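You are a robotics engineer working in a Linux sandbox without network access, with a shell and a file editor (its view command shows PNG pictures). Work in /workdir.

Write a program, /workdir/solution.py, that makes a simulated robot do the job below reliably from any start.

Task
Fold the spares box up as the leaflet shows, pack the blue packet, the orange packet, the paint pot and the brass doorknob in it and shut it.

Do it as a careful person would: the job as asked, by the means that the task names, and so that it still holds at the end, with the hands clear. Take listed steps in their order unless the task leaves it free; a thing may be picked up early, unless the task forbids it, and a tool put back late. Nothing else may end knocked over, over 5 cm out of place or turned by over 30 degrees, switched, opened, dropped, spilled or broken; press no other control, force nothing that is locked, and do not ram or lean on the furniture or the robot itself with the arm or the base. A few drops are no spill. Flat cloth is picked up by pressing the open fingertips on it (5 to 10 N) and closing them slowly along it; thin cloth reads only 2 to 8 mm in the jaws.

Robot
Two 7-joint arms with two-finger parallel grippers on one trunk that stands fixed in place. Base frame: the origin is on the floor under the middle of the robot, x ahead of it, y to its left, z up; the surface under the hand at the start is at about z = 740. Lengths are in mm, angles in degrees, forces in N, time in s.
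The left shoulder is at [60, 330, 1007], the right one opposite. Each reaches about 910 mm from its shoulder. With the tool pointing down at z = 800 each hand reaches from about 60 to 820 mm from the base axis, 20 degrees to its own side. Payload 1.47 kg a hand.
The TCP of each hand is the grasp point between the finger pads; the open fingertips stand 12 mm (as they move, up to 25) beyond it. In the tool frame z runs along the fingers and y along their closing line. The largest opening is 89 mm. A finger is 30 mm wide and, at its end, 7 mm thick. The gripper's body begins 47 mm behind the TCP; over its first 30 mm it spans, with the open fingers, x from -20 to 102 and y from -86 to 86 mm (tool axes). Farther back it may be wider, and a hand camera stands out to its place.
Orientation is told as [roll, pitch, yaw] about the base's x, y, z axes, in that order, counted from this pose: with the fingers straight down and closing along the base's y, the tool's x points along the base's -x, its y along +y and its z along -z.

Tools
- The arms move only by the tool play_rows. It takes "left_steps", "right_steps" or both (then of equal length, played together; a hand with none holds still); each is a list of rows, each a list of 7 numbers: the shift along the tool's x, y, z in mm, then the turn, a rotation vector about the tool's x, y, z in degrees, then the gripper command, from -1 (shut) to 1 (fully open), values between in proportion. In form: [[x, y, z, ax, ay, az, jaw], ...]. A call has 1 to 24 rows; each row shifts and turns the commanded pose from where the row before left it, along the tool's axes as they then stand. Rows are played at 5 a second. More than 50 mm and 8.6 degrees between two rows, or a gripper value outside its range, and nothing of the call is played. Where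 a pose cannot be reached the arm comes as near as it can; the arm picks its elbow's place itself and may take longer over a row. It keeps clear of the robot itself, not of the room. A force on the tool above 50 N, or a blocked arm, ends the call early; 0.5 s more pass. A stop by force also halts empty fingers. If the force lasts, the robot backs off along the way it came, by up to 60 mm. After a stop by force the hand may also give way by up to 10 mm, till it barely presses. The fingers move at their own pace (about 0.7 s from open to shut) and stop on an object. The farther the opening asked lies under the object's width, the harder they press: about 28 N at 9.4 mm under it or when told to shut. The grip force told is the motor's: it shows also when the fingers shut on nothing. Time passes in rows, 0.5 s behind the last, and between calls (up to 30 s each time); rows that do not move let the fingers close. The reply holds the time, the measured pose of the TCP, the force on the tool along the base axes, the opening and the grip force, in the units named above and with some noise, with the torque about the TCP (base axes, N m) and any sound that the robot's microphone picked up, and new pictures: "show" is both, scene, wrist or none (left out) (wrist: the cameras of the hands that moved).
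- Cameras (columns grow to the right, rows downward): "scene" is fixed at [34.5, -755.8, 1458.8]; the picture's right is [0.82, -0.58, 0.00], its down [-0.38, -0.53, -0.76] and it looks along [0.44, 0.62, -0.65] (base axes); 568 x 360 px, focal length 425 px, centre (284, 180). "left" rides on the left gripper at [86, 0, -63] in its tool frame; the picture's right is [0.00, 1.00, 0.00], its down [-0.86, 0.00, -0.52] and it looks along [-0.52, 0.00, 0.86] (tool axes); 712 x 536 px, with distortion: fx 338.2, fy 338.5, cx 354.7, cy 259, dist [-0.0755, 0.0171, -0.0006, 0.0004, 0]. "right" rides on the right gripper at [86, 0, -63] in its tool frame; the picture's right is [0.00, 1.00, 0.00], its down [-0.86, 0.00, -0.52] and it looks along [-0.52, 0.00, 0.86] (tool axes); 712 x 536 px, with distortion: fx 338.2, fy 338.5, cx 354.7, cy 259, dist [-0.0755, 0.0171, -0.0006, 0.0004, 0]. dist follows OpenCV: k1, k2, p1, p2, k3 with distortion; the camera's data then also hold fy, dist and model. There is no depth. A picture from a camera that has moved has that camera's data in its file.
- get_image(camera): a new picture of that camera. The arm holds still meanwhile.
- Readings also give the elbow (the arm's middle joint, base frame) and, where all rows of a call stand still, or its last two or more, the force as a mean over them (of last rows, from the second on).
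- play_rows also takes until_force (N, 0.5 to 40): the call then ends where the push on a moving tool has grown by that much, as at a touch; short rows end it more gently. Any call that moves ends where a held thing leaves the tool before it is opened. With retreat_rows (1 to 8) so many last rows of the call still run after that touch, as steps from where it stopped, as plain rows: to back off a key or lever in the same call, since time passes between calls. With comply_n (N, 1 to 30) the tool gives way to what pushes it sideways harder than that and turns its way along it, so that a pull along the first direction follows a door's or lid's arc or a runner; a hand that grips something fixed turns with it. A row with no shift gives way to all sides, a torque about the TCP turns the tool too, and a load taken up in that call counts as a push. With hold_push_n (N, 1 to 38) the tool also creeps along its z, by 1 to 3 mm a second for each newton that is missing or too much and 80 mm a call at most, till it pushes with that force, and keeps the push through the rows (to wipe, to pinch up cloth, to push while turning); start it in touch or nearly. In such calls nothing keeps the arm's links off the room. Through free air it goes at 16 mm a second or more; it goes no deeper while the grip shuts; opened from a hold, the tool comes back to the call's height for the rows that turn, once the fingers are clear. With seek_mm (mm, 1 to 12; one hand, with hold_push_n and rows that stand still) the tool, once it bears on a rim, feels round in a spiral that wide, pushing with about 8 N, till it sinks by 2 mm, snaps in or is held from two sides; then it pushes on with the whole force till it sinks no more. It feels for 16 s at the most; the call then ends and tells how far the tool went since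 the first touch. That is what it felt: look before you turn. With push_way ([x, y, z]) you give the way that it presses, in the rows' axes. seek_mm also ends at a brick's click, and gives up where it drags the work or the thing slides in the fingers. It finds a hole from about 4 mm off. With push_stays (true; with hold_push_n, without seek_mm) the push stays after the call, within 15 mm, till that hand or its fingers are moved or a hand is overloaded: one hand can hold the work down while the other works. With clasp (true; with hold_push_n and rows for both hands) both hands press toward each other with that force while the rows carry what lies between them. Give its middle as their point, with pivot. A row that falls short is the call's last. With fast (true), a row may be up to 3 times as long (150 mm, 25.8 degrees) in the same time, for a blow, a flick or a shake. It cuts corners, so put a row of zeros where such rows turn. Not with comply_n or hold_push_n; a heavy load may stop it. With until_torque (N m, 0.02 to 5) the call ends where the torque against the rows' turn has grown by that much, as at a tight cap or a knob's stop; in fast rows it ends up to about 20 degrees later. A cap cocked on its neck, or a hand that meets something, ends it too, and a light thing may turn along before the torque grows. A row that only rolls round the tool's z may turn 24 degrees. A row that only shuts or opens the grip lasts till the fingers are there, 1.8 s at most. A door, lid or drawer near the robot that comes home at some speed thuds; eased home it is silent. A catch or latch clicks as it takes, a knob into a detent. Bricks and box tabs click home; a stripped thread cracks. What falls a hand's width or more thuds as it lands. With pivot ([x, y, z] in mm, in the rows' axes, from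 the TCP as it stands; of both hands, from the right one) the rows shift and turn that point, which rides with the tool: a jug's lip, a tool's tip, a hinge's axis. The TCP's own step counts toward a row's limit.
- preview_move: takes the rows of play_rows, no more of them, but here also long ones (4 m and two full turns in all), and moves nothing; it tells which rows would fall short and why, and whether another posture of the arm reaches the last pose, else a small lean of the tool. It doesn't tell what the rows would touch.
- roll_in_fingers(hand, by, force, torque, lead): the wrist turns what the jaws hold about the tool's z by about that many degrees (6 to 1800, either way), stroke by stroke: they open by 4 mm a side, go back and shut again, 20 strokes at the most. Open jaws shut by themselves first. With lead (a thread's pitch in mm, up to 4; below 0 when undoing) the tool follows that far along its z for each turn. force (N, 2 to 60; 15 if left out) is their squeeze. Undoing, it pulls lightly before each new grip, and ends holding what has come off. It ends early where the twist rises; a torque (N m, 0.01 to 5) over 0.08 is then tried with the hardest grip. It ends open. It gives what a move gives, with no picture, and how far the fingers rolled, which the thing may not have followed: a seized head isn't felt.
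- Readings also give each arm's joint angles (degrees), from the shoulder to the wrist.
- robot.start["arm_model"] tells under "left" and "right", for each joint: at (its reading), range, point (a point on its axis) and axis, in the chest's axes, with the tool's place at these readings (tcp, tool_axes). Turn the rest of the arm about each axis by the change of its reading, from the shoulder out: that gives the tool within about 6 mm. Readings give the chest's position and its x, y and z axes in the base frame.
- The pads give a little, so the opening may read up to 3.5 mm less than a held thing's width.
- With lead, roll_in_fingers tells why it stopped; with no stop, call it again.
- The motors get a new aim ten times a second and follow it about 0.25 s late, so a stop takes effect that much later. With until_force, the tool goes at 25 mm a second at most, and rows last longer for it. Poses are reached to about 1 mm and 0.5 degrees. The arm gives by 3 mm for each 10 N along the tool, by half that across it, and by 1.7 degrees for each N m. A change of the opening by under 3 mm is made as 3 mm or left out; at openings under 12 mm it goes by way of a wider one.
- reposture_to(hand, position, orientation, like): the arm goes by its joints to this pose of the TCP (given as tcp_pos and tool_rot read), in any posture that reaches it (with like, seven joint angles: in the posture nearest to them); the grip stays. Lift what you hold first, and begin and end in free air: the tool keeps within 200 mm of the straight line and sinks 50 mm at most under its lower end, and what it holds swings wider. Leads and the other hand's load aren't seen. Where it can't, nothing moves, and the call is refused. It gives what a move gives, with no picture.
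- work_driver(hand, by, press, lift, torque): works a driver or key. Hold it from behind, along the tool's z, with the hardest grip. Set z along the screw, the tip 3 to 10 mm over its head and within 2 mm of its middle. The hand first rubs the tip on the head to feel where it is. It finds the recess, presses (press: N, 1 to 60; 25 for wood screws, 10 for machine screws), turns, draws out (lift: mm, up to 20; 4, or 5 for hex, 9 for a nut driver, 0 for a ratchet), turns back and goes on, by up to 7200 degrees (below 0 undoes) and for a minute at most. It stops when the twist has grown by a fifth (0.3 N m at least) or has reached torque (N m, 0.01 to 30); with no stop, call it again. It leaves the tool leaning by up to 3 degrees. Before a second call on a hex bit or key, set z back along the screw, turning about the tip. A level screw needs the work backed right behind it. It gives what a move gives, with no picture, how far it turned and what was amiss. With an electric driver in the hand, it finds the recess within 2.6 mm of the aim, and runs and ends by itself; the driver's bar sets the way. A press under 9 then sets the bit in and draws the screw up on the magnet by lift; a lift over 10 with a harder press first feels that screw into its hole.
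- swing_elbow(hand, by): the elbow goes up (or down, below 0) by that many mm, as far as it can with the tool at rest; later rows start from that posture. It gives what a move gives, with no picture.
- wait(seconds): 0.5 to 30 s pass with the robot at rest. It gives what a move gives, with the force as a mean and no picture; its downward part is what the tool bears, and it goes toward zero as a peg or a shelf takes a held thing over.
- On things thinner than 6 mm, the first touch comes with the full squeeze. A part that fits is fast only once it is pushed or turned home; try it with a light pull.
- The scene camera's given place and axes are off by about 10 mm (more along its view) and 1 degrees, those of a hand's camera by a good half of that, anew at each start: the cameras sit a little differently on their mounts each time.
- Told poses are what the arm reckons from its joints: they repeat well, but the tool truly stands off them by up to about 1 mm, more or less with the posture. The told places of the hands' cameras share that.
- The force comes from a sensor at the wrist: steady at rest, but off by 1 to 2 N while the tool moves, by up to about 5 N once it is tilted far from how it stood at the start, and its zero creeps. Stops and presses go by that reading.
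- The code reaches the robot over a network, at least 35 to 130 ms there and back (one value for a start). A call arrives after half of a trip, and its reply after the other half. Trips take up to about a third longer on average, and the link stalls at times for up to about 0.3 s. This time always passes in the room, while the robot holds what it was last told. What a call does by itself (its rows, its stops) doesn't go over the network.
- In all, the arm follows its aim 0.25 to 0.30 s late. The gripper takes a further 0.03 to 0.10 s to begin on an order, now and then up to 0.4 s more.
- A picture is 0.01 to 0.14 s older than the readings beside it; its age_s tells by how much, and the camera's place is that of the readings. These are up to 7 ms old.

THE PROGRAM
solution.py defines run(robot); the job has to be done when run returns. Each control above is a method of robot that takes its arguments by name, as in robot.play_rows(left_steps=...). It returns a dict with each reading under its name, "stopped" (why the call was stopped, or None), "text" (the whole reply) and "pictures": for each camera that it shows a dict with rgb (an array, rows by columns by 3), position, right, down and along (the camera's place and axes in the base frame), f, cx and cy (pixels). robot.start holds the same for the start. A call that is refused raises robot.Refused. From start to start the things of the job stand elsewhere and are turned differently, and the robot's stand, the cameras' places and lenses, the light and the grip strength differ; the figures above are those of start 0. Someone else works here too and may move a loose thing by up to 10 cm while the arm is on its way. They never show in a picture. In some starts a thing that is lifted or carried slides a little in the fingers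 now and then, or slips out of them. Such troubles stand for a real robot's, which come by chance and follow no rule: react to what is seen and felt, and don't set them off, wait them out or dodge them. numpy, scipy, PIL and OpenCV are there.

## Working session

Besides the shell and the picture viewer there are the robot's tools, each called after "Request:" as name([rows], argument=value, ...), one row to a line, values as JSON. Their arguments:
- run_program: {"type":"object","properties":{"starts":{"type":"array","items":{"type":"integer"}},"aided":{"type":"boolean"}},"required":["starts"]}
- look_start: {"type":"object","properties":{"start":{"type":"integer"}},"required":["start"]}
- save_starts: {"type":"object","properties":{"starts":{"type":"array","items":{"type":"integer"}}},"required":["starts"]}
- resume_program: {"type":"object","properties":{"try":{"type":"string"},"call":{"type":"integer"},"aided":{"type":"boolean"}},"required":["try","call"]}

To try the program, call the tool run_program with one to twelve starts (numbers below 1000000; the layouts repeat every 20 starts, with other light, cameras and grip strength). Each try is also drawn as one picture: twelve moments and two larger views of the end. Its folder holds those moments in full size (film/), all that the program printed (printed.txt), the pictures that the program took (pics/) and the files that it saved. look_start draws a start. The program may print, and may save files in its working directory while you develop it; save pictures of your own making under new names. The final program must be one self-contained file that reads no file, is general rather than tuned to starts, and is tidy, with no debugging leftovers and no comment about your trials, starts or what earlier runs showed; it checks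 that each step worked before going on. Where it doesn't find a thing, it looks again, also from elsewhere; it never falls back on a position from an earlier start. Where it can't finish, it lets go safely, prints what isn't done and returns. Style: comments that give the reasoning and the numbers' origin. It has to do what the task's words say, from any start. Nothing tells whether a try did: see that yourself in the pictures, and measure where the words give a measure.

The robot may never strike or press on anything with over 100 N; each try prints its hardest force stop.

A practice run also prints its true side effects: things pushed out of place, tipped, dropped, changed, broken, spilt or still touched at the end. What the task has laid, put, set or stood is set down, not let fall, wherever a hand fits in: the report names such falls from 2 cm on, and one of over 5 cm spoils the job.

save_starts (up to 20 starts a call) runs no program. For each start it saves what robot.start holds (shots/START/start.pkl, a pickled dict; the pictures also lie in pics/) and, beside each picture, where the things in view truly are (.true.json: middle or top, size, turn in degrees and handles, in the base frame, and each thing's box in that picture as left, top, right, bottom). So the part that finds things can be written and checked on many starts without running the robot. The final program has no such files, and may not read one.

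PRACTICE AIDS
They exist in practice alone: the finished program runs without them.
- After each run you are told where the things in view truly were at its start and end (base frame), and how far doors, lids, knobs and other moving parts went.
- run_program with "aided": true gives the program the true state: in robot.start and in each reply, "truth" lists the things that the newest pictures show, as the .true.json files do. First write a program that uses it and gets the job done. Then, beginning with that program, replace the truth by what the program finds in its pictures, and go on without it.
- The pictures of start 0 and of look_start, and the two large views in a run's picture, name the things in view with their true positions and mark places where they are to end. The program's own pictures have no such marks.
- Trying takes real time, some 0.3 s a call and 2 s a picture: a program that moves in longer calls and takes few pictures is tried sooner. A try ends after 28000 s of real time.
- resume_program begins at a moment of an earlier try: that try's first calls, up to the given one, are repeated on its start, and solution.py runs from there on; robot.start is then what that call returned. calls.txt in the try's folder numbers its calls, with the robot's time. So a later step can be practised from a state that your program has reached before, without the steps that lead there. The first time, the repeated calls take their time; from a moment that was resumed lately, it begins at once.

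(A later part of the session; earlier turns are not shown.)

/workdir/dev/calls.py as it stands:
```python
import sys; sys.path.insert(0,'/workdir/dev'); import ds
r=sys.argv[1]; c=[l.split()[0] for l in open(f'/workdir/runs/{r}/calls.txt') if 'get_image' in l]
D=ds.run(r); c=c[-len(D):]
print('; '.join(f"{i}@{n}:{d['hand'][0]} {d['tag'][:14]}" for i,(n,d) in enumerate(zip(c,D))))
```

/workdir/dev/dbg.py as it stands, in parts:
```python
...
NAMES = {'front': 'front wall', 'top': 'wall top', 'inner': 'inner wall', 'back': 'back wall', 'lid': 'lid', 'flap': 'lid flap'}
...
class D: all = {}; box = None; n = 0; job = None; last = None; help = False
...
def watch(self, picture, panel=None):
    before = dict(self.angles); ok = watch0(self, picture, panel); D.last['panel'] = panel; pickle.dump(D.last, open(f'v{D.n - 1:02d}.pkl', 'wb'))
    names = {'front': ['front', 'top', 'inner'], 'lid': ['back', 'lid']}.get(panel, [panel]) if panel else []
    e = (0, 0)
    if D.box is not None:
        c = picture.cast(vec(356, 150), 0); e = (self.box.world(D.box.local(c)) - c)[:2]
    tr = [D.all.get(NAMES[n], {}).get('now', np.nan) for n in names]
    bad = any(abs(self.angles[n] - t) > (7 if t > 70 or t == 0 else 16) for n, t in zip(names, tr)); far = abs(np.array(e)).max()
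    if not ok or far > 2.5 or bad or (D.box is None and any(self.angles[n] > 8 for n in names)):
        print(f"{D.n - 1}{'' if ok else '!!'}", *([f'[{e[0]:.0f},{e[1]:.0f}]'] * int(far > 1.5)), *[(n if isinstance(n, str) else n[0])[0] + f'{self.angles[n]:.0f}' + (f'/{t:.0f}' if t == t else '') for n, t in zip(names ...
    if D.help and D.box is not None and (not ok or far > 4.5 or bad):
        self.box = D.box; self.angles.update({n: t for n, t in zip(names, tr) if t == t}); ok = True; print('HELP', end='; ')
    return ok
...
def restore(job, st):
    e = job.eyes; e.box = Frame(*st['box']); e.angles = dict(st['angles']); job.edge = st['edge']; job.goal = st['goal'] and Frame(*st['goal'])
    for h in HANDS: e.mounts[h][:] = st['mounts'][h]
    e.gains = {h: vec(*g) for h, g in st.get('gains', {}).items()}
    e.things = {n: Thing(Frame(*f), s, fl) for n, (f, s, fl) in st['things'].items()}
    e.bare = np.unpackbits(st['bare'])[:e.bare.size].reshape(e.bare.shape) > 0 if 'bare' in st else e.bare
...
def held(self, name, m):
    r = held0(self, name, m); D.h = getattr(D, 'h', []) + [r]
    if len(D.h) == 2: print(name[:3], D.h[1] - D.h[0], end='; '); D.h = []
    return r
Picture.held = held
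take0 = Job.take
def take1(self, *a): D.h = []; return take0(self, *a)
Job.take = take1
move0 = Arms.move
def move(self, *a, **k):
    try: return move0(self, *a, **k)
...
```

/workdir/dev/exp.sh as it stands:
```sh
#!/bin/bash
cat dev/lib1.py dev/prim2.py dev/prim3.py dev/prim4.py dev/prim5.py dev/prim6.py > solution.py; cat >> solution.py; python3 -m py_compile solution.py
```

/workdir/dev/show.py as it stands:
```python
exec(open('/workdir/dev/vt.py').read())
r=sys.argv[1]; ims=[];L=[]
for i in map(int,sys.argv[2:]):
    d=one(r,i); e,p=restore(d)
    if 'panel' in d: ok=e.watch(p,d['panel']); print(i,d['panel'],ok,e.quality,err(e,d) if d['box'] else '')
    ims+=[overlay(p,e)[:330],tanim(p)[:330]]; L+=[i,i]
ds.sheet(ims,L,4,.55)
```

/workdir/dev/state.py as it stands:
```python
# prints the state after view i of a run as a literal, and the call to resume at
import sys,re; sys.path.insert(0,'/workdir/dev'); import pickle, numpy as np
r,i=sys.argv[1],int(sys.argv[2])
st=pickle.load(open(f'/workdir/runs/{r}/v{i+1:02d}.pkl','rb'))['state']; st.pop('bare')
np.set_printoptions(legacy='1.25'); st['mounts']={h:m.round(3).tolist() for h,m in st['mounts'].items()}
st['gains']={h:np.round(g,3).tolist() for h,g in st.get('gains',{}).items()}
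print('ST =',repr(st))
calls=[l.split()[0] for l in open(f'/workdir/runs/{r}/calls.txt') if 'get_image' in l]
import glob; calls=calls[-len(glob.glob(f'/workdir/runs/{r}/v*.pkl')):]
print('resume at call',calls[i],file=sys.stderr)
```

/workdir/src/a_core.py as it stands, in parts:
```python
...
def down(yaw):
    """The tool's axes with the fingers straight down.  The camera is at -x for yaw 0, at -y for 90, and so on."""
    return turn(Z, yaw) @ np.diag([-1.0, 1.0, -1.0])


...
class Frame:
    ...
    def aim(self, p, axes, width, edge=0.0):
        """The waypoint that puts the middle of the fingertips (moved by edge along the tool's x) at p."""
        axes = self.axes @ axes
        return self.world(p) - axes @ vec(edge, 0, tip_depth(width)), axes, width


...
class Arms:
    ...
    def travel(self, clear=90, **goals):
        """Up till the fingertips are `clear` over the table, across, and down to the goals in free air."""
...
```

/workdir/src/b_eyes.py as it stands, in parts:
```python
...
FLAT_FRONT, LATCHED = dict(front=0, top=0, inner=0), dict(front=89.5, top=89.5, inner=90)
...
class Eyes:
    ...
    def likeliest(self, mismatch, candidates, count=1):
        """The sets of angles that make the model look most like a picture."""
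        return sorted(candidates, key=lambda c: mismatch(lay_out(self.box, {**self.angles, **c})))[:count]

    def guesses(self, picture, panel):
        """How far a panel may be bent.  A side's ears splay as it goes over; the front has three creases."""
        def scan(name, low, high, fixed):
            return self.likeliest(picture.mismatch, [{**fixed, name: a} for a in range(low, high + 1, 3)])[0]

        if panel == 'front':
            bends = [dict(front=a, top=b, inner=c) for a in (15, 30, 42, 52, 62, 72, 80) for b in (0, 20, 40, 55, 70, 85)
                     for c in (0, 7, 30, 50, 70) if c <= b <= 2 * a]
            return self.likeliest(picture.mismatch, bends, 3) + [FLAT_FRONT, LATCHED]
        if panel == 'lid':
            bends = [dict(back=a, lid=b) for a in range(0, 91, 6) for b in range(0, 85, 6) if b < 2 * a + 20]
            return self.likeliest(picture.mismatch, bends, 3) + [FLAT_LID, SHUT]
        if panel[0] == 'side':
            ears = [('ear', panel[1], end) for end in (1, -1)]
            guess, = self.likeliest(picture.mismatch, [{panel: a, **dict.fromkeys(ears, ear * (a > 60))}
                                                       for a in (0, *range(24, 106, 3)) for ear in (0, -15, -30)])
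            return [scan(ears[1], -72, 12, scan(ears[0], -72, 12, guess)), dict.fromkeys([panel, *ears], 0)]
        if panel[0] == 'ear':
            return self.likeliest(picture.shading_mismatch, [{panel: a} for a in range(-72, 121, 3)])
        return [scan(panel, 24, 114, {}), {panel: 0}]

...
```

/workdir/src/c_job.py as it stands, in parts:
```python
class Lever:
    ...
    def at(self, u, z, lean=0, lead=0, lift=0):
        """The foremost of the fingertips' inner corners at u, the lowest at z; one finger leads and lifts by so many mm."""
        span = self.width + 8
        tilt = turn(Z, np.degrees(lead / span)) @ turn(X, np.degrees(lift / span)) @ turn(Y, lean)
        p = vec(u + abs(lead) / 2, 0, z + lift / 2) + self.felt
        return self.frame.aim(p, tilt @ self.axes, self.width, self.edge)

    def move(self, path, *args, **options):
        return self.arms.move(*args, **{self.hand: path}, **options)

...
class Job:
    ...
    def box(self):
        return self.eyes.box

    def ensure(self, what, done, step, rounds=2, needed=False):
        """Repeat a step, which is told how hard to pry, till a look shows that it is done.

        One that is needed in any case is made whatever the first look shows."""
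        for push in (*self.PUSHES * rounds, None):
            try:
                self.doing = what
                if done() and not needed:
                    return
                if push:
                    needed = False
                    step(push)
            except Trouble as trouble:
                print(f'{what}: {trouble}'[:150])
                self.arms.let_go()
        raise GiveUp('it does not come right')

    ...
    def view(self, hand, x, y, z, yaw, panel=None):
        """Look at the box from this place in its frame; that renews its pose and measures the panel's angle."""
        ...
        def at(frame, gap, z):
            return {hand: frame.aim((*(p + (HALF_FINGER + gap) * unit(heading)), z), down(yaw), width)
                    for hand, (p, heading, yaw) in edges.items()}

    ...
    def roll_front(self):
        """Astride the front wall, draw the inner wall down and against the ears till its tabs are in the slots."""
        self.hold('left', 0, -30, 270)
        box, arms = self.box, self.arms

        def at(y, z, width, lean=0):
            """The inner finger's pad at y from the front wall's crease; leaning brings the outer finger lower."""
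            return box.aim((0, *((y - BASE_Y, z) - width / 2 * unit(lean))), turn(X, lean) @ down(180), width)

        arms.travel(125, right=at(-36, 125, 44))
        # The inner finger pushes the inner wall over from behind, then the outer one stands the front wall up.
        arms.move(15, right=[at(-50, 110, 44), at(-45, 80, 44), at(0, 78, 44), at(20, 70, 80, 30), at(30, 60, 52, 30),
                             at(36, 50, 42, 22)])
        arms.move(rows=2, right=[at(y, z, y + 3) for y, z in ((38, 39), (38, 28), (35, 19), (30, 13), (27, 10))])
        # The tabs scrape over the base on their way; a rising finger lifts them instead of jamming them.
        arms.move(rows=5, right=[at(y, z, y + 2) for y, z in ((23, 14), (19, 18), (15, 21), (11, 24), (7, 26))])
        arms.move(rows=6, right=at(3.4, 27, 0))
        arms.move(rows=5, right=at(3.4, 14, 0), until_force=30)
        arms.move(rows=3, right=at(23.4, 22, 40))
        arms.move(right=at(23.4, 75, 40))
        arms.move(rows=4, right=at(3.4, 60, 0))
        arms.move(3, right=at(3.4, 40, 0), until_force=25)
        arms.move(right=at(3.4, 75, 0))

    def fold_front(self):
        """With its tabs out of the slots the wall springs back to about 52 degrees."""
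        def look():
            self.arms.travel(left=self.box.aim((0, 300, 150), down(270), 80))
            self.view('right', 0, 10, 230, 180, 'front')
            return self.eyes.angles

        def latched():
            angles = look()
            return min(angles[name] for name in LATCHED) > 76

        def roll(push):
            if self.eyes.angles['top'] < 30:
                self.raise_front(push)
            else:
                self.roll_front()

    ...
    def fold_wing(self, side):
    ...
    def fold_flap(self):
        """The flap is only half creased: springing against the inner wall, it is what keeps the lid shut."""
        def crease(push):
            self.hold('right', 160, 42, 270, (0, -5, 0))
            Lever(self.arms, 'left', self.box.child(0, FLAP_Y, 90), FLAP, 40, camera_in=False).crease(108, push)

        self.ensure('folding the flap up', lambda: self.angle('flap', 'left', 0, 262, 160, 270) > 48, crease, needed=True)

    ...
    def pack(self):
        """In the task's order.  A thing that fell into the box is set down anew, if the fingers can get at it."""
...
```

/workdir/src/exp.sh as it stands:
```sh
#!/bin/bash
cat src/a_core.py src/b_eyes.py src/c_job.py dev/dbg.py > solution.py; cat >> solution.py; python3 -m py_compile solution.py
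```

Request:
run_program(starts=[9], aided=true)

```text
start 9: the program ran to its end; ended at 461 s after 247 calls; force stops 0; side effects: none; picture: runs/059_start9/film.png
truly, at the start (base frame, mm): spares box middle [382.0, 44.0, 741.0], turned 16.0 degrees; blue packet middle [366.0, -435.0, 751.0], turned 6.0 degrees; spares box inside top [382.0, 45.0, 743.0], turned 16.0 degrees; orange packet middle [473.0, -287.0, 752.0], turned -32.0 degrees; paint pot middle [401.0, -204.0, 758.0], turned -29.0 degrees; brass doorknob middle [350.0, -277.0, 755.0], turned -111.0 degrees; spares box right front ear middle [521.0, -39.0, 741.0], turned to -0.0 degrees (shut 90.0, open 0.0); spares box right side middle [489.0, 74.0, 741.0], turned to 0.0 degrees (shut 90.0, open 0.0); spares box front wall middle [414.0, -68.0, 741.0], turned to -0.0 degrees (shut 90.0, open 0.0); spares box wall top middle [422.0, -94.0, 741.0], turned to -0.0 degrees (shut 90.0, open 0.0); spares box inner wall middle [429.0, -120.0, 741.0], turned to 0.0 degrees (shut 90.0, open 0.0); spares box left front ear middle [309.0, -100.0, 741.0], turned to -0.0 degrees (shut 90.0, open 0.0); spares box right back ear middle [456.0, 185.0, 741.0], turned to 0.0 degrees (shut 90.0, open 0.0); spares box left side middle [276.0, 13.0, 741.0], turned to 0.0 degrees (shut 90.0, open 0.0); spares box back wall middle [350.0, 155.0, 741.0], turned to -0.0 degrees (shut 90.0, open 0.0); spares box leaflet middle [698.0, 191.0, 873.0], turned -92.0 degrees
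truly, at the end (base frame, mm): spares box middle [388.0, -55.0, 742.0], turned 1.0 degrees; blue packet middle [366.0, -435.0, 751.0], turned 6.0 degrees; spares box inside top [388.0, -53.0, 743.0], turned 1.0 degrees; orange packet middle [477.0, -365.0, 752.0], turned 0.0 degrees; paint pot middle [565.0, -412.0, 758.0], turned -29.0 degrees; spares box lid flap middle [385.0, 277.0, 741.0], turned to 0.0 degrees (shut 90.0, open 0.0); spares box lid middle [386.0, 171.0, 742.0], turned to -0.0 degrees (shut 90.0, open 0.0); spares box right lid wing middle [487.0, 175.0, 742.0], turned to 0.0 degrees (shut 90.0, open 0.0); spares box left lid wing middle [285.0, 173.0, 742.0], turned to 0.0 degrees (shut 90.0, open 0.0); spares box inner wall middle [389.0, -165.0, 807.0], turned to 5.9 degrees (shut 90.0, open 0.0); spares box left side middle [302.0, -56.0, 766.0], turned to 90.5 degrees (shut 90.0, open 0.0); spares box right side middle [475.0, -54.0, 766.0], turned to 90.7 degrees (shut 90.0, open 0.0); spares box left back ear middle [328.0, 33.0, 765.0], turned to 89.4 degrees (shut 90.0, open 0.0); spares box right back ear middle [447.0, 34.0, 765.0], turned to 88.9 degrees (shut 90.0, open 0.0); spares box wall top middle [390.0, -175.0, 783.0], turned to 55.4 degrees (shut 90.0, open 0.0); spares box back wall middle [387.0, 61.0, 742.0], turned to 0.0 degrees (shut 90.0, open 0.0)
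truly, parts that move: spares box right front ear turns from 90 (shut) to 0 (open) degrees: -0 at the start, -71.1 to 158.7 on the way, 90.6 at the end; spares box right side turns from 90 (shut) to 0 (open) degrees: 0 at the start, 0 to 158.6 on the way, 90.7 at the end; spares box front wall turns from 90 (shut) to 0 (open) degrees: -0 at the start, -0 to 90.6 on the way, 51.6 at the end; spares box wall top turns from 90 (shut) to 0 (open) degrees: -0 at the start, -0 to 98.5 on the way, 55.4 at the end; spares box inner wall turns from 90 (shut) to 0 (open) degrees: 0 at the start, 0 to 17.5 on the way, 5.9 at the end; spares box left front ear turns from 90 (shut) to 0 (open) degrees: -0 at the start, -71.7 to 158.4 on the way, 90.5 at the end; spares box right back ear turns from 90 (shut) to 0 (open) degrees: 0 at the start, -71 to 157.1 on the way, 88.9 at the end; spares box left side turns from 90 (shut) to 0 (open) degrees: 0 at the start, 0 to 158.7 on the way, 90.5 at the end
cal 0.85 q 0.83 [-0.  -0.5] 0.3 n 12; 20?pai (0.7, 8); 20?bra (0.67, 0); edge 238.0 n 21; at [390. -57.] 0.4; 40 f46/0 t56/55 i13/6; HELP; rolling the front wall in: left hand out of reach, approached as far as the arm can: row 8 (row 8: the arm would meet the other arm; short by 30.0 mm 
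41 f47/0 t55/55 i13/6; HELP; AGAIN rolling the front wall in; rolling the front wall in: left hand out of reach, approached as far as the arm can: row 8 (row 8: the arm would meet the other arm; short by 42.0 mm 
42 f32/0 t77/55 i9/6; HELP; AGAIN rolling the front wall in; rolling the front wall in: left hand out of reach, approached as far as the arm can: row 8 (row 8: the arm would meet the other arm; short by 42.0 mm 
43 f34/0 t78/55 i6/6; HELP; AGAIN rolling the front wall in; rolling the front wall in: left hand out of reach, approached as far as the arm can: row 8 (row 8: the arm would meet the other arm; short by 40.0 mm 
44 f33/0 t78/55 i7/6; HELP; AGAIN rolling the front wall in; rolling the front wall in: left hand out of reach, approached as far as the arm can: row 8 (row 8: the arm would meet the other arm; short by 38.0 mm 
45 [2,0] f33/0 t77/55 i7/6; HELP; AGAIN rolling the front wall in; rolling the front wall in: left hand out of reach, approached as far as the arm can: row 8 (row 8: the arm would meet the other arm; short by 38.0 mm 
46 f45/0 t45/55 i28/6; HELP; AGAIN rolling the front wall in; rolling the front wall in: left hand out of reach, approached as far as the arm can: row 8 (row 8: the arm would meet the other arm; short by 38.0 mm 
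47 f43/0 t45/55 i30/6; HELP; AGAIN rolling the front wall in; rolling the front wall in: left hand out of reach, approached as far as the arm can: row 8 (row 8: the arm would meet the other arm; short by 39.0 mm 
48 f43/0 t44/55 i30/6; HELP; 
FAILED rolling the front wall in GiveUp('it does not come right') ['work:1284', 'fold_front:1157', 'ensure:1352', 'ensure:788'] [385.6 243.6 908.2] [388.  -42.3 986.4]
```

```bash
cd /workdir && python3 - <<'EOF'
p='src/c_job.py'; s=open(p).read()
old=s[s.index("        def look():\n            self.arms.travel(left=self.box.aim((0, 300, 150)"):s.index("        def roll(push):")]
new='''        def latched():
            self.arms.travel(left=self.box.aim((0, 300, 150), down(270), 80))
            self.view('right', 0, 10, 230, 180, 'front')
            self.arms.travel(right=self.box.aim((0, -170, 150), down(180), 44))
            return min(self.eyes.angles[name] for name in LATCHED) > 76

'''
s=s.replace(old,new)
open(p,'w').write(s)
p='dev/dbg.py'; s=open(p).read()
s=s.replace("tr = [D.all.get(NAMES[n], {}).get('now', np.nan) for n in names]","tr = [D.last['now'].get(NAMES[n], {}).get('now', np.nan) for n in names]")
s=s.replace("(7 if t > 70 or t == 0 else 16)","(8 if t > 70 or abs(t) < 1 else 27 if panel == 'front' else 16)")
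open(p,'w').write(s)
EOF
(python3 dev/state.py 059_start9 39; cat <<'EOF'
D.help = True
def body(job):
    restore(job, ST); self = job
    self.fold_front()
    for side in (1, -1): self.fold_wing(side)
    self.fold_flap(); self.pack(); self.ensure('shutting the lid', self.is_shut, self.shut_lid)
EOF
) | src/exp.sh; python3 dev/calls.py 059_start9 | tr ';' '\n' | sed -n 39,42p;  python3 dev/show.py 059_start9 34 35 36 37 38 39 40 42
```

```text
 38@174:r turning an ear
 39@178:r rolling the fr
 40@199:r rolling the fr
 41@205:r rolling the fr
34 ('ear', 1, 1) True [(104, 104)] [-0.    0.2   0.46]
35 ('ear', -1, -1) True [(140, 158)] [-0.64  0.22  0.53]
36 ('ear', -1, -1) True [(115, 134)] [-0.9  -0.11  0.57]
37 ('ear', 1, -1) True [(125, 125)] [0.88 0.19 0.11]
38 ('ear', 1, -1) True [(100, 101)] [0.   0.38 0.41]
39 front True [(169, 213)] [ 1.19 -0.09  0.27]
40 front True [(217, 265)] [1.22 1.37 0.19]
42 front True [(210, 254)] [1.31 0.64 0.22]resume at call 178
```

View /workdir/a.png

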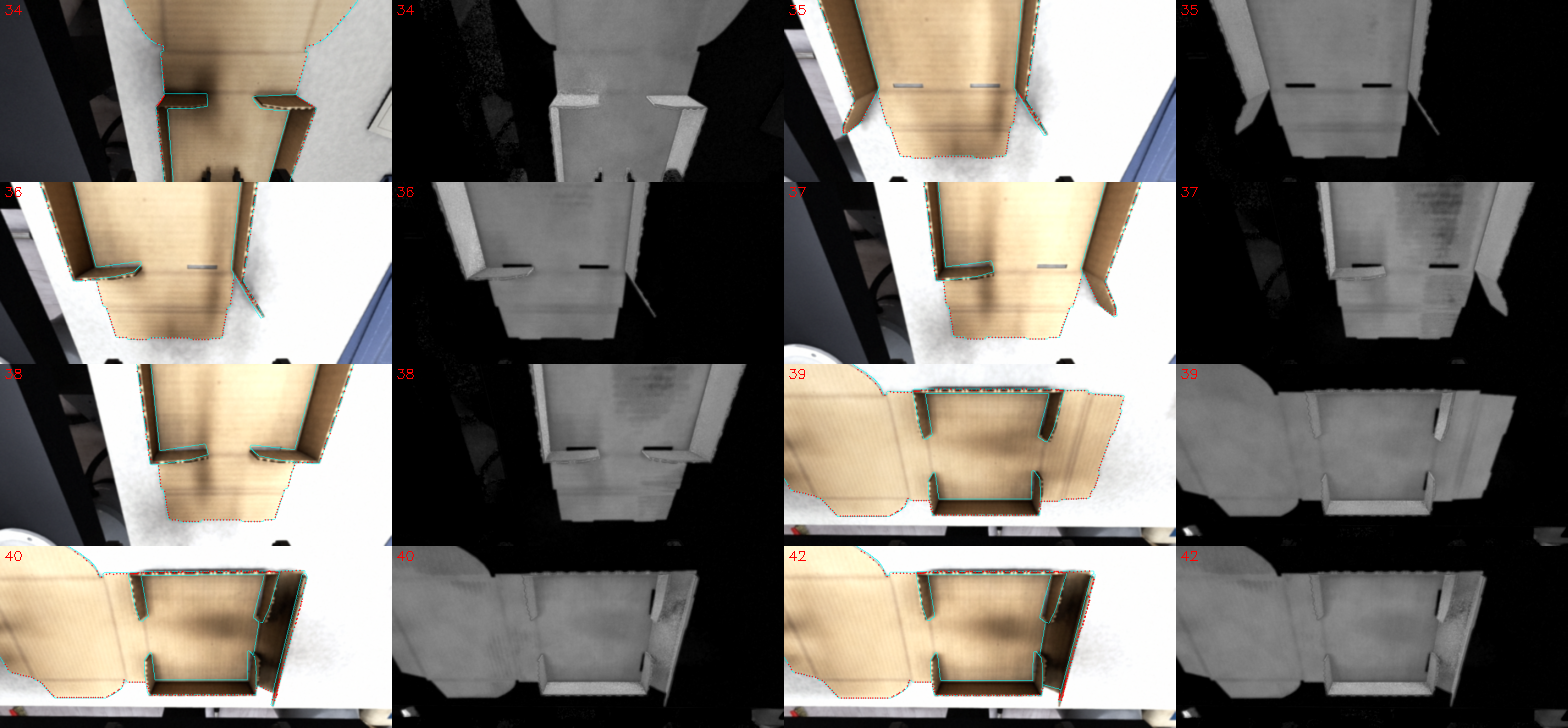

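Request:
resume_program(try="059_start9", call=178, aided=true)

```text
start 9: the program ran to its end; ended at 718 s after 195 calls; force stops 2, the hardest at 50 N; side effects: none; picture: runs/060_start9/film.png
truly, at the start (base frame, mm): spares box middle [382.0, 44.0, 741.0], turned 16.0 degrees; blue packet middle [366.0, -435.0, 751.0], turned 6.0 degrees; spares box inside top [382.0, 45.0, 743.0], turned 16.0 degrees; orange packet middle [473.0, -287.0, 752.0], turned -32.0 degrees; paint pot middle [401.0, -204.0, 758.0], turned -29.0 degrees; brass doorknob middle [350.0, -277.0, 755.0], turned -111.0 degrees; spares box right front ear middle [521.0, -39.0, 741.0], turned to -0.0 degrees (shut 90.0, open 0.0); spares box right side middle [489.0, 74.0, 741.0], turned to 0.0 degrees (shut 90.0, open 0.0); spares box front wall middle [414.0, -68.0, 741.0], turned to -0.0 degrees (shut 90.0, open 0.0); spares box wall top middle [422.0, -94.0, 741.0], turned to -0.0 degrees (shut 90.0, open 0.0); spares box inner wall middle [429.0, -120.0, 741.0], turned to 0.0 degrees (shut 90.0, open 0.0); spares box left front ear middle [309.0, -100.0, 741.0], turned to -0.0 degrees (shut 90.0, open 0.0); spares box right back ear middle [456.0, 185.0, 741.0], turned to 0.0 degrees (shut 90.0, open 0.0); spares box left side middle [276.0, 13.0, 741.0], turned to 0.0 degrees (shut 90.0, open 0.0); spares box back wall middle [350.0, 155.0, 741.0], turned to -0.0 degrees (shut 90.0, open 0.0); spares box leaflet middle [698.0, 191.0, 873.0], turned -92.0 degrees
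truly, at the end (base frame, mm): spares box middle [383.0, 103.0, 742.0], turned -2.0 degrees; blue packet middle [366.0, -435.0, 751.0], turned 6.0 degrees; spares box inside top [383.0, 105.0, 743.0], turned -2.0 degrees; orange packet middle [477.0, -365.0, 752.0], turned 0.0 degrees; paint pot middle [565.0, -412.0, 758.0], turned -29.0 degrees; brass doorknob middle [462.0, -471.0, 755.0], turned -111.0 degrees; spares box inner wall middle [379.0, -19.0, 802.0], turned to 6.4 degrees (shut 90.0, open 0.0); spares box wall top middle [379.0, -25.0, 776.0], turned to 57.2 degrees (shut 90.0, open 0.0); spares box front wall middle [380.0, -7.0, 757.0], turned to 40.0 degrees (shut 90.0, open 0.0); spares box lid middle [390.0, 329.0, 742.0], turned to -0.1 degrees (shut 90.0, open 0.0); spares box lid flap middle [393.0, 435.0, 742.0], turned to 0.0 degrees (shut 90.0, open 0.0); spares box right front ear middle [437.0, 14.0, 765.0], turned to 90.7 degrees (shut 90.0, open 0.0); spares box left front ear middle [323.0, 17.0, 765.0], turned to 90.7 degrees (shut 90.0, open 0.0); spares box right lid wing middle [491.0, 330.0, 742.0], turned to 0.0 degrees (shut 90.0, open 0.0); spares box left lid wing middle [289.0, 336.0, 742.0], turned to 0.0 degrees (shut 90.0, open 0.0); spares box back wall middle [387.0, 219.0, 742.0], turned to 0.1 degrees (shut 90.0, open 0.0)
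truly, parts that move: spares box right front ear turns from 90 (shut) to 0 (open) degrees: -0 at the start, -71.1 to 158.7 on the way, 90.7 at the end; spares box right side turns from 90 (shut) to 0 (open) degrees: 0 at the start, 0 to 158.6 on the way, 90.7 at the end; spares box front wall turns from 90 (shut) to 0 (open) degrees: -0 at the start, -0 to 90.6 on the way, 40 at the end; spares box wall top turns from 90 (shut) to 0 (open) degrees: -0 at the start, -0 to 113.3 on the way, 57.2 at the end; spares box inner wall turns from 90 (shut) to 0 (open) degrees: 0 at the start, 0 to 20.2 on the way, 6.4 at the end; spares box left front ear turns from 90 (shut) to 0 (open) degrees: -0 at the start, -71.7 to 158.4 on the way, 90.7 at the end; spares box right back ear turns from 90 (shut) to 0 (open) degrees: 0 at the start, -71 to 157.1 on the way, 89 at the end; spares box left side turns from 90 (shut) to 0 (open) degrees: 0 at the start, 0 to 158.7 on the way, 90.8 at the end
2 [2,-18] f55 t65/55 i62/6; HELP; AGAIN rolling the front wall in; 3 [2,2] f81 t90/61 i90/7; HELP; AGAIN rolling the front wall in; 4 [2,-16] f66 t30/56 i15/6; HELP; AGAIN rolling the front wall in; rolling the front wall in: stopped in row 2 (left hand): the force on the tool passed its limit at 50 N (the readings are from after the stop); the co
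AGAIN rolling the front wall in; rolling the front wall in: stopped in row 2 (left hand): the force on the tool passed its limit at 50 N (the readings are from after the stop); the co
6 f38 t45 i36/8; HELP; AGAIN rolling the front wall in; 7 [2,-13] f49 t89/58 i71/6; HELP; AGAIN rolling the front wall in; 8 [2,-12] f49 t90/59 i72/6; HELP; AGAIN rolling the front wall in; 9 [1,-19] f60 t92/57 i74/6; HELP; 
FAILED rolling the front wall in GiveUp('it does not come right') ['fold_front:1154', 'ensure:1349', 'ensure:788'] [392.  374.5 904.9] [378.2 -67.5 912.8]
```

```bash
cd /workdir && python3 - <<'EOF'
p='src/c_job.py'; s=open(p).read()
old=s[s.index("        arms.travel(125, right=at(-36, 125, 44))"):s.index("        arms.move(rows=2, right=[at(y, z, y + 3)")]
new='''        arms.travel(110, right=at(-55, 110, 44, 42))
        # The inner finger pushes the inner wall over from behind while the outer one stands the front wall up.
        arms.move(12, right=[at(-55, 72, 44, 42), at(-10, 66, 44, 42), at(29, 59, 44, 42), at(36, 50, 42, 22)])
'''
s=s.replace(old,new); open(p,'w').write(s)
EOF
(python3 dev/state.py 059_start9 39; cat <<'EOF'
D.help = True
def body(job):
    restore(job, ST); self = job
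    self.fold_front()
    for side in (1, -1): self.fold_wing(side)
    self.fold_flap(); self.pack(); self.ensure('shutting the lid', self.is_shut, self.shut_lid)
EOF
) | src/exp.sh
```

```text
resume at call 178
```

Request:
resume_program(try="059_start9", call=199, aided=true)

```text
start 9: the program ran to its end; ended at 751 s after 191 calls; force stops 0; side effects: none; picture: runs/061_start9/film.png
truly, at the start (base frame, mm): spares box middle [382.0, 44.0, 741.0], turned 16.0 degrees; blue packet middle [366.0, -435.0, 751.0], turned 6.0 degrees; spares box inside top [382.0, 45.0, 743.0], turned 16.0 degrees; orange packet middle [473.0, -287.0, 752.0], turned -32.0 degrees; paint pot middle [401.0, -204.0, 758.0], turned -29.0 degrees; brass doorknob middle [350.0, -277.0, 755.0], turned -111.0 degrees; spares box right front ear middle [521.0, -39.0, 741.0], turned to -0.0 degrees (shut 90.0, open 0.0); spares box right side middle [489.0, 74.0, 741.0], turned to 0.0 degrees (shut 90.0, open 0.0); spares box front wall middle [414.0, -68.0, 741.0], turned to -0.0 degrees (shut 90.0, open 0.0); spares box wall top middle [422.0, -94.0, 741.0], turned to -0.0 degrees (shut 90.0, open 0.0); spares box inner wall middle [429.0, -120.0, 741.0], turned to 0.0 degrees (shut 90.0, open 0.0); spares box left front ear middle [309.0, -100.0, 741.0], turned to -0.0 degrees (shut 90.0, open 0.0); spares box right back ear middle [456.0, 185.0, 741.0], turned to 0.0 degrees (shut 90.0, open 0.0); spares box left side middle [276.0, 13.0, 741.0], turned to 0.0 degrees (shut 90.0, open 0.0); spares box back wall middle [350.0, 155.0, 741.0], turned to -0.0 degrees (shut 90.0, open 0.0); spares box leaflet middle [698.0, 191.0, 873.0], turned -92.0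 degrees
truly, at the end (base frame, mm): spares box middle [391.0, -67.0, 741.0], turned -1.0 degrees; spares box inside top [391.0, -65.0, 743.0], turned -1.0 degrees; spares box lid middle [391.0, -60.0, 789.0], turned to 92.8 degrees (shut 90.0, open 0.0); spares box wall top middle [390.0, -156.0, 789.0], turned to 94.0 degrees (shut 90.0, open 0.0); spares box right lid wing middle [471.0, -64.0, 771.0], turned to 98.5 degrees (shut 90.0, open 0.0); spares box back wall middle [392.0, 26.0, 766.0], turned to 87.4 degrees (shut 90.0, open 0.0); spares box right side middle [478.0, -68.0, 766.0], turned to 90.7 degrees (shut 90.0, open 0.0); spares box front wall middle [390.0, -159.0, 766.0], turned to 89.4 degrees (shut 90.0, open 0.0); spares box inner wall middle [391.0, -152.0, 765.0], turned to 85.1 degrees (shut 90.0, open 0.0); spares box lid flap middle [391.0, -147.0, 769.0], turned to 86.9 degrees (shut 90.0, open 0.0); spares box left lid wing middle [311.0, -62.0, 771.0], turned to 95.3 degrees (shut 90.0, open 0.0); spares box left side middle [305.0, -66.0, 766.0], turned to 90.4 degrees (shut 90.0, open 0.0); spares box leaflet middle [698.0, 191.0, 873.0], turned -92.0 degrees
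truly, parts that move: spares box right front ear turns from 90 (shut) to 0 (open) degrees: -0 at the start, -0 to 91.3 on the way, 89.6 at the end; spares box right side turns from 90 (shut) to 0 (open) degrees: 0 at the start, 0 to 90.7 on the way, 90.7 at the end; spares box front wall turns from 90 (shut) to 0 (open) degrees: -0 at the start, -0 to 90.6 on the way, 89.4 at the end; spares box wall top turns from 90 (shut) to 0 (open) degrees: -0 at the start, -0 to 98.5 on the way, 94 at the end; spares box inner wall turns from 90 (shut) to 0 (open) degrees: 0 at the start, 0 to 99.4 on the way, 85.1 at the end; spares box left front ear turns from 90 (shut) to 0 (open) degrees: -0 at the start, -0 to 92 on the way, 89.6 at the end; spares box right back ear turns from 90 (shut) to 0 (open) degrees: 0 at the start, 0 to 90.1 on the way, 89.5 at the end; spares box left side turns from 90 (shut) to 0 (open) degrees: 0 at the start, 0 to 90.5 on the way, 90.4 at the end
1 f88/89 t79/94 i8/85; HELP; blu 0.0; packing: stopped in row 5 (right hand): the held thing left the tool; the commanded pose is now the measured one
ora -1.0; pai 1.0; AGAIN packing; bra 2.0; DONE
```

```bash
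cd /workdir && python3 - <<'EOF'
p='src/c_job.py'; s=open(p).read()
s=s.replace("            return min(self.eyes.angles[name] for name in LATCHED) > 76\n","            return self.eyes.angles['front'] > 76 and self.eyes.angles['top'] > 60\n")
open(p,'w').write(s)
p='src/b_eyes.py'; s=open(p).read()
old=s[s.index("            bends = [dict(front=a, top=b"):s.index("            return self.likeliest(picture.mismatch, bends, 3) + [FLAT_FRONT")]
new='''            bends = [dict(front=a, top=b, inner=c) for a in (15, 30, 42, 52) for b in (0, 20, 40, 55, 70)
                     for c in (0, 7, 25, 45) if c <= b <= 2 * a]
'''
s=s.replace(old,new); open(p,'w').write(s)
p='dev/dbg.py'; s=open(p).read()
s=s.replace("bad = any(abs(self.angles[n] - t) >","bad = any(n != 'inner' and abs(self.angles[n] - t) >")
s=s.replace("def take1(self, *a): D.h = []; return take0(self, *a)","def take1(self, *a):\n    D.h = []; r = take0(self, *a)\n    if self.arms.reply['right_grip_force'] < 9: print('weak', a[0], self.arms.reply['right_grip_force'], end='; ')\n    return r")
s=s.replace("    if len(D.h) == 2: print(name[:3], D.h[1] - D.h[0], end='; '); D.h = []","    if len(D.h) == 2:\n        if not abs(D.h[1] - D.h[0]) < 4: print(name[:3], D.h[1] - D.h[0], end='; ')\n        D.h = []")
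s=s.replace("print(f'{what}: {trouble}'[:150])","")
open(p,'w').write(s)
EOF
echo "D.help = True" | src/exp.sh
```

```text
(no output)
```

Request:
run_program(starts=[1,7,12,14], aided=true)

```text
start 1: the program ran to its end; ended at 681 s after 368 calls; force stops 0; side effects: none; picture: runs/062_start1/film.png
truly, at the start (base frame, mm): spares box middle [384.0, -38.0, 741.0], turned 16.0 degrees; blue packet middle [607.0, -370.0, 751.0], turned 95.0 degrees; spares box inside top [384.0, -37.0, 743.0], turned 16.0 degrees; orange packet middle [577.0, -211.0, 752.0], turned 144.0 degrees; paint pot middle [505.0, -300.0, 758.0], turned 154.0 degrees; brass doorknob middle [416.0, -390.0, 755.0], turned 128.0 degrees; spares box right side middle [490.0, -7.0, 741.0], turned to 0.0 degrees (shut 90.0, open 0.0); spares box right front ear middle [523.0, -120.0, 741.0], turned to -0.0 degrees (shut 90.0, open 0.0); spares box right back ear middle [458.0, 103.0, 741.0], turned to 0.0 degrees (shut 90.0, open 0.0); spares box front wall middle [417.0, -149.0, 741.0], turned to -0.0 degrees (shut 90.0, open 0.0); spares box back wall middle [352.0, 73.0, 741.0], turned to -0.0 degrees (shut 90.0, open 0.0); spares box wall top middle [424.0, -176.0, 741.0], turned to -0.0 degrees (shut 90.0, open 0.0); spares box inner wall middle [432.0, -202.0, 741.0], turned to 0.0 degrees (shut 90.0, open 0.0); spares box left side middle [278.0, -69.0, 741.0], turned to 0.0 degrees (shut 90.0, open 0.0); spares box left front ear middle [311.0, -182.0, 741.0], turned to -0.0 degrees (shut 90.0, open 0.0); spares box left back ear middle [246.0, 41.0, 741.0], turned to 0.0 degrees (shut 90.0, open 0.0)
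truly, at the end (base frame, mm): spares box middle [395.0, -64.0, 741.0], turned -1.0 degrees; spares box inside top [395.0, -62.0, 743.0], turned -1.0 degrees; spares box lid middle [395.0, -57.0, 790.0], turned to 92.3 degrees (shut 90.0, open 0.0); spares box right lid wing middle [475.0, -61.0, 771.0], turned to 97.2 degrees (shut 90.0, open 0.0); spares box wall top middle [394.0, -153.0, 789.0], turned to 92.4 degrees (shut 90.0, open 0.0); spares box back wall middle [396.0, 29.0, 766.0], turned to 87.4 degrees (shut 90.0, open 0.0); spares box right side middle [481.0, -65.0, 766.0], turned to 90.7 degrees (shut 90.0, open 0.0); spares box front wall middle [394.0, -156.0, 766.0], turned to 89.4 degrees (shut 90.0, open 0.0); spares box lid flap middle [394.0, -144.0, 771.0], turned to 87.2 degrees (shut 90.0, open 0.0); spares box inner wall middle [394.0, -149.0, 766.0], turned to 86.8 degrees (shut 90.0, open 0.0); spares box left lid wing middle [315.0, -60.0, 771.0], turned to 97.2 degrees (shut 90.0, open 0.0); spares box left side middle [309.0, -63.0, 766.0], turned to 91.5 degrees (shut 90.0, open 0.0); spares box leaflet middle [680.0, 309.0, 873.0], turned -87.0 degrees
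truly, parts that move: spares box right side turns from 90 (shut) to 0 (open) degrees: 0 at the start, 0 to 158.1 on the way, 90.7 at the end; spares box right front ear turns from 90 (shut) to 0 (open) degrees: -0 at the start, -69.5 to 155.7 on the way, 89.6 at the end; spares box right back ear turns from 90 (shut) to 0 (open) degrees: 0 at the start, -69.5 to 157.7 on the way, 89.5 at the end; spares box front wall turns from 90 (shut) to 0 (open) degrees: -0 at the start, -0 to 90.6 on the way, 89.4 at the end; spares box back wall turns from 90 (shut) to 0 (open) degrees: -0 at the start, -0.1 to 90.5 on the way, 87.4 at the end; spares box wall top turns from 90 (shut) to 0 (open) degrees: -0 at the start, -0 to 98.8 on the way, 92.4 at the end; spares box inner wall turns from 90 (shut) to 0 (open) degrees: 0 at the start, 0 to 109.3 on the way, 86.8 at the end; spares box left side turns from 90 (shut) to 0 (open) degrees: 0 at the start, 0 to 159 on the way, 91.5 at the end
cal 0.85 q 0.78 [-0.1 -0.3] 0.0 n 12; 13?bra (0.7, 1); weak orange packet 8.1; 18?bra (0.7, 1); edge 238.0 n 20; at [389. -61.] -0.0; clickclick 40 [0,3] f87 t80/92 i90/87; HELP; weak blue packet 8.3; 66 [0,-2] b86/87 l17/92; HELP; DONE

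start 7: the program ran to its end; ended at 743 s after 387 calls; force stops 0; side effects: none; picture: runs/062_start7/film.png
truly, at the start (base frame, mm): spares box middle [349.0, 213.0, 741.0], turned 10.0 degrees; blue packet middle [403.0, -170.0, 751.0], turned 3.0 degrees; spares box inside top [349.0, 215.0, 743.0], turned 10.0 degrees; orange packet middle [346.0, -52.0, 752.0], turned 12.0 degrees; paint pot middle [476.0, -149.0, 758.0], turned -80.0 degrees; brass doorknob middle [582.0, -33.0, 755.0], turned 61.0 degrees; spares box right side middle [458.0, 232.0, 741.0], turned to 0.0 degrees (shut 90.0, open 0.0); spares box right front ear middle [478.0, 117.0, 741.0], turned to -0.0 degrees (shut 90.0, open 0.0); spares box front wall middle [369.0, 99.0, 741.0], turned to -0.0 degrees (shut 90.0, open 0.0); spares box wall top middle [374.0, 72.0, 741.0], turned to -0.0 degrees (shut 90.0, open 0.0); spares box right back ear middle [438.0, 346.0, 741.0], turned to 0.0 degrees (shut 90.0, open 0.0); spares box back wall middle [329.0, 327.0, 741.0], turned to -0.0 degrees (shut 90.0, open 0.0); spares box inner wall middle [379.0, 46.0, 741.0], turned to 0.0 degrees (shut 90.0, open 0.0); spares box left side middle [240.0, 194.0, 741.0], turned to 0.0 degrees (shut 90.0, open 0.0); spares box left front ear middle [261.0, 78.0, 741.0], turned to -0.0 degrees (shut 90.0, open 0.0); spares box left back ear middle [220.0, 308.0, 741.0], turned to 0.0 degrees (shut 90.0, open 0.0)
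truly, at the end (base frame, mm): spares box middle [377.0, -75.0, 741.0], turned 0.0 degrees; spares box inside top [377.0, -73.0, 743.0], turned 0.0 degrees; spares box lid middle [377.0, -68.0, 789.0], turned to 93.0 degrees (shut 90.0, open 0.0); spares box wall top middle [377.0, -163.0, 790.0], turned to 89.9 degrees (shut 90.0, open 0.0); spares box right lid wing middle [456.0, -71.0, 770.0], turned to 97.5 degrees (shut 90.0, open 0.0); spares box back wall middle [377.0, 18.0, 766.0], turned to 87.4 degrees (shut 90.0, open 0.0); spares box right side middle [463.0, -75.0, 766.0], turned to 90.1 degrees (shut 90.0, open 0.0); spares box front wall middle [377.0, -167.0, 766.0], turned to 89.4 degrees (shut 90.0, open 0.0); spares box inner wall middle [377.0, -160.0, 766.0], turned to 89.2 degrees (shut 90.0, open 0.0); spares box lid flap middle [377.0, -155.0, 769.0], turned to 86.7 degrees (shut 90.0, open 0.0); spares box left lid wing middle [297.0, -71.0, 770.0], turned to 96.6 degrees (shut 90.0, open 0.0); spares box left side middle [290.0, -75.0, 766.0], turned to 90.6 degrees (shut 90.0, open 0.0)
truly, parts that move: spares box right side turns from 90 (shut) to 0 (open) degrees: 0 at the start, 0 to 159.1 on the way, 90.1 at the end; spares box right front ear turns from 90 (shut) to 0 (open) degrees: -0 at the start, -72.7 to 155.7 on the way, 89.6 at the end; spares box front wall turns from 90 (shut) to 0 (open) degrees: -0 at the start, -0 to 90.6 on the way, 89.4 at the end; spares box wall top turns from 90 (shut) to 0 (open) degrees: -0 at the start, -0 to 98.6 on the way, 89.9 at the end; spares box right back ear turns from 90 (shut) to 0 (open) degrees: 0 at the start, -72.6 to 156.1 on the way, 89.4 at the end; spares box back wall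 turns from 90 (shut) to 0 (open) degrees: -0 at the start, -0.1 to 90.5 on the way, 87.4 at the end; spares box inner wall turns from 90 (shut) to 0 (open) degrees: 0 at the start, 0 to 109.1 on the way, 89.2 at the end; spares box left side turns from 90 (shut) to 0 (open) degrees: 0 at the start, 0 to 159.2 on the way, 90.6 at the end
cal 0.82 q 0.92 [-0.8 -0.5] 0.0 n 12; 15?ora None; weak paint pot 4.5; weak orange packet 8.9; edge 190.0 n 22; at [374. -67.] 0.2; clickclick 42 f89 t80/90 i90/89; HELP; weak paint pot 5.3; 68 [-2,-0] b87/87 l9/93; HELP; DONE

start 12: the program ran to its end; ended at 769 s after 398 calls; force stops 0; side effects: none; picture: runs/062_start12/film.png
truly, at the start (base frame, mm): spares box middle [400.0, 136.0, 741.0], turned 23.0 degrees; blue packet middle [466.0, -208.0, 751.0], turned 70.0 degrees; spares box inside top [400.0, 138.0, 743.0], turned 23.0 degrees; orange packet middle [262.0, -276.0, 752.0], turned 84.0 degrees; paint pot middle [533.0, -169.0, 758.0], turned -161.0 degrees; brass doorknob middle [366.0, -118.0, 755.0], turned -68.0 degrees; spares box left side middle [298.0, 94.0, 741.0], turned to 0.0 degrees (shut 90.0, open 0.0); spares box front wall middle [445.0, 29.0, 741.0], turned to -0.0 degrees (shut 90.0, open 0.0); spares box left front ear middle [344.0, -15.0, 741.0], turned to -0.0 degrees (shut 90.0, open 0.0); spares box wall top middle [455.0, 4.0, 741.0], turned to -0.0 degrees (shut 90.0, open 0.0); spares box inner wall middle [466.0, -21.0, 741.0], turned to 0.0 degrees (shut 90.0, open 0.0); spares box right side middle [502.0, 179.0, 741.0], turned to 0.0 degrees (shut 90.0, open 0.0); spares box back wall middle [356.0, 243.0, 741.0], turned to -0.0 degrees (shut 90.0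, open 0.0); spares box left back ear middle [254.0, 200.0, 741.0], turned to 0.0 degrees (shut 90.0, open 0.0); spares box right front ear middle [548.0, 71.0, 741.0], turned to -0.0 degrees (shut 90.0, open 0.0); spares box right back ear middle [458.0, 285.0, 741.0], turned to 0.0 degrees (shut 90.0, open 0.0)
truly, at the end (base frame, mm): spares box middle [378.0, -70.0, 741.0], turned 0.0 degrees; spares box inside top [378.0, -68.0, 743.0], turned 0.0 degrees; spares box lid middle [378.0, -63.0, 789.0], turned to 92.9 degrees (shut 90.0, open 0.0); spares box right lid wing middle [458.0, -66.0, 770.0], turned to 97.4 degrees (shut 90.0, open 0.0); spares box wall top middle [378.0, -158.0, 789.0], turned to 94.0 degrees (shut 90.0, open 0.0); spares box back wall middle [379.0, 23.0, 766.0], turned to 87.4 degrees (shut 90.0, open 0.0); spares box right side middle [465.0, -70.0, 766.0], turned to 90.7 degrees (shut 90.0, open 0.0); spares box front wall middle [378.0, -162.0, 766.0], turned to 89.4 degrees (shut 90.0, open 0.0); spares box inner wall middle [378.0, -155.0, 765.0], turned to 85.1 degrees (shut 90.0, open 0.0); spares box lid flap middle [378.0, -150.0, 769.0], turned to 86.7 degrees (shut 90.0, open 0.0); spares box left lid wing middle [299.0, -66.0, 770.0], turned to 96.8 degrees (shut 90.0, open 0.0); spares box left side middle [292.0, -70.0, 766.0], turned to 91.5 degrees (shut 90.0, open 0.0)
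truly, parts that move: spares box left side turns from 90 (shut) to 0 (open) degrees: 0 at the start, 0 to 159.8 on the way, 91.5 at the end; spares box front wall turns from 90 (shut) to 0 (open) degrees: -0 at the start, -0 to 90.6 on the way, 89.4 at the end; spares box left front ear turns from 90 (shut) to 0 (open) degrees: -0 at the start, -74.8 to 158.6 on the way, 89.6 at the end; spares box wall top turns from 90 (shut) to 0 (open) degrees: -0 at the start, -0 to 98.8 on the way, 94 at the end; spares box inner wall turns from 90 (shut) to 0 (open) degrees: 0 at the start, 0 to 99 on the way, 85.1 at the end; spares box right side turns from 90 (shut) to 0 (open) degrees: 0 at the start, 0 to 158.7 on the way, 90.7 at the end; spares box back wall turns from 90 (shut) to 0 (open) degrees: -0 at the start, -0.1 to 90.5 on the way, 87.4 at the end; spares box left back ear turns from 90 (shut) to 0 (open) degrees: 0 at the start, -74.8 to 157.3 on the way, 89.5 at the end
cal 0.80 q 0.93 [ 1.2 -0.3] 0.2 n 12; 12?bra (0.6, 0); 16?pai None; 21?bra (0.66, 1); edge 190.0 n 22; at [374. -66.] 0.1; 37 e99/91; HELP; 42 [2,2] f88 t81/94 i90/85; HELP; packing: stopped in row 6 (right hand): the held thing left the tool; the commanded pose is now the measured one
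AGAIN packing; DONE

start 14: the program ran to its end; ended at 734 s after 390 calls; force stops 0; side effects: none; picture: runs/062_start14/film.png
truly, at the start (base frame, mm): spares box middle [389.0, 170.0, 741.0], turned -8.0 degrees; blue packet middle [266.0, -100.0, 751.0], turned 7.0 degrees; spares box inside top [389.0, 171.0, 743.0], turned -8.0 degrees; orange packet middle [421.0, -226.0, 752.0], turned -11.0 degrees; paint pot middle [277.0, -198.0, 758.0], turned 9.0 degrees; brass doorknob middle [397.0, -78.0, 755.0], turned -39.0 degrees; spares box right side middle [498.0, 155.0, 741.0], turned to 0.0 degrees (shut 90.0, open 0.0); spares box right front ear middle [483.0, 39.0, 741.0], turned to -0.0 degrees (shut 90.0, open 0.0); spares box front wall middle [373.0, 55.0, 741.0], turned to -0.0 degrees (shut 90.0, open 0.0); spares box wall top middle [370.0, 28.0, 741.0], turned to -0.0 degrees (shut 90.0, open 0.0); spares box right back ear middle [513.0, 269.0, 741.0], turned to 0.0 degrees (shut 90.0, open 0.0); spares box back wall middle [404.0, 284.0, 741.0], turned to -0.0 degrees (shut 90.0, open 0.0); spares box inner wall middle [366.0, 1.0, 741.0], turned to 0.0 degrees (shut 90.0, open 0.0); spares box left side middle [279.0, 184.0, 741.0], turned to 0.0 degrees (shut 90.0, open 0.0); spares box left front ear middle [264.0, 68.0, 741.0], turned to -0.0 degrees (shut 90.0, open 0.0); spares box left back ear middle [294.0, 299.0, 741.0], turned to 0.0 degrees (shut 90.0, open 0.0)
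truly, at the end (base frame, mm): spares box middle [377.0, -68.0, 741.0], turned 0.0 degrees; spares box inside top [377.0, -66.0, 743.0], turned 0.0 degrees; spares box lid middle [377.0, -61.0, 790.0], turned to 92.5 degrees (shut 90.0, open 0.0); spares box right lid wing middle [457.0, -64.0, 771.0], turned to 98.1 degrees (shut 90.0, open 0.0); spares box wall top middle [377.0, -157.0, 789.0], turned to 93.7 degrees (shut 90.0, open 0.0); spares box back wall middle [378.0, 25.0, 766.0], turned to 87.4 degrees (shut 90.0, open 0.0); spares box right side middle [464.0, -68.0, 766.0], turned to 90.0 degrees (shut 90.0, open 0.0); spares box front wall middle [377.0, -160.0, 766.0], turned to 89.4 degrees (shut 90.0, open 0.0); spares box lid flap middle [377.0, -148.0, 770.0], turned to 87.1 degrees (shut 90.0, open 0.0); spares box inner wall middle [377.0, -153.0, 765.0], turned to 85.4 degrees (shut 90.0, open 0.0); spares box left lid wing middle [297.0, -64.0, 771.0], turned to 96.3 degrees (shut 90.0, open 0.0); spares box left side middle [291.0, -68.0, 766.0], turned to 90.1 degrees (shut 90.0, open 0.0)
truly, parts that move: spares box right side turns from 90 (shut) to 0 (open) degrees: 0 at the start, 0 to 158.2 on the way, 90 at the end; spares box right front ear turns from 90 (shut) to 0 (open) degrees: -0 at the start, -69.8 to 157.1 on the way, 89.6 at the end; spares box front wall turns from 90 (shut) to 0 (open) degrees: -0 at the start, -0 to 90.5 on the way, 89.4 at the end; spares box wall top turns from 90 (shut) to 0 (open) degrees: -0 at the start, -0 to 98 on the way, 93.7 at the end; spares box right back ear turns from 90 (shut) to 0 (open) degrees: 0 at the start, -69.7 to 157.2 on the way, 89.4 at the end; spares box back wall turns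 from 90 (shut) to 0 (open) degrees: -0 at the start, -0.1 to 90.5 on the way, 87.4 at the end; spares box inner wall turns from 90 (shut) to 0 (open) degrees: 0 at the start, 0 to 109.1 on the way, 85.4 at the end; spares box left side turns from 90 (shut) to 0 (open) degrees: 0 at the start, 0 to 159.2 on the way, 90.1 at the end
cal 0.85 q 0.72 [-1.  -0.5] -0.3 n 12; 12?bra (0.7, 2); weak orange packet 8.0; weak blue packet 7.3; 20?bra (0.67, 1); edge 190.0 n 22; 24!! [-24,-4]; HELP; at [377. -62.] -0.5; 36 [-2,3] e-41/-39; 37 [-2,3] e103/92; HELP; 39 e99/90; HELP; clickclick 42 [-0,3] f87 t80/94 i90/85; HELP; 48 [0,-3] f64/66; weak blue packet 8.1; weak orange packet 7.5; 68 [-1,-2] b87/87 l23/92; HELP; DONE
```

```bash
cd /workdir && ls runs | tail -6 && python3 dev/show.py 062_start1 66 && cp a.png b.png && python3 dev/show.py 062_start14 68 42 37 48 && python3 - <<'EOF'
import cv2, numpy as np
a=cv2.imread('/workdir/a.png'); b=cv2.imread('/workdir/b.png')
cv2.imwrite('/workdir/a.png', np.vstack([a,b]))
EOF
```

```text
060_start9
061_start9
062_start1
062_start12
062_start14
062_start7
66 lid True [(188, 188)] [ 0.4  -1.99  0.15]
68 lid True [(194, 194)] [-0.98 -1.94 -0.26]
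42 front True [(276, 279)] [-0.48  3.38 -0.13]
37 ('ear', -1, -1) True [(143, 149)] [-2.83  2.07  0.67]
48 flap True [(62, 100)] [-0.96 -2.98 -0.21]
```

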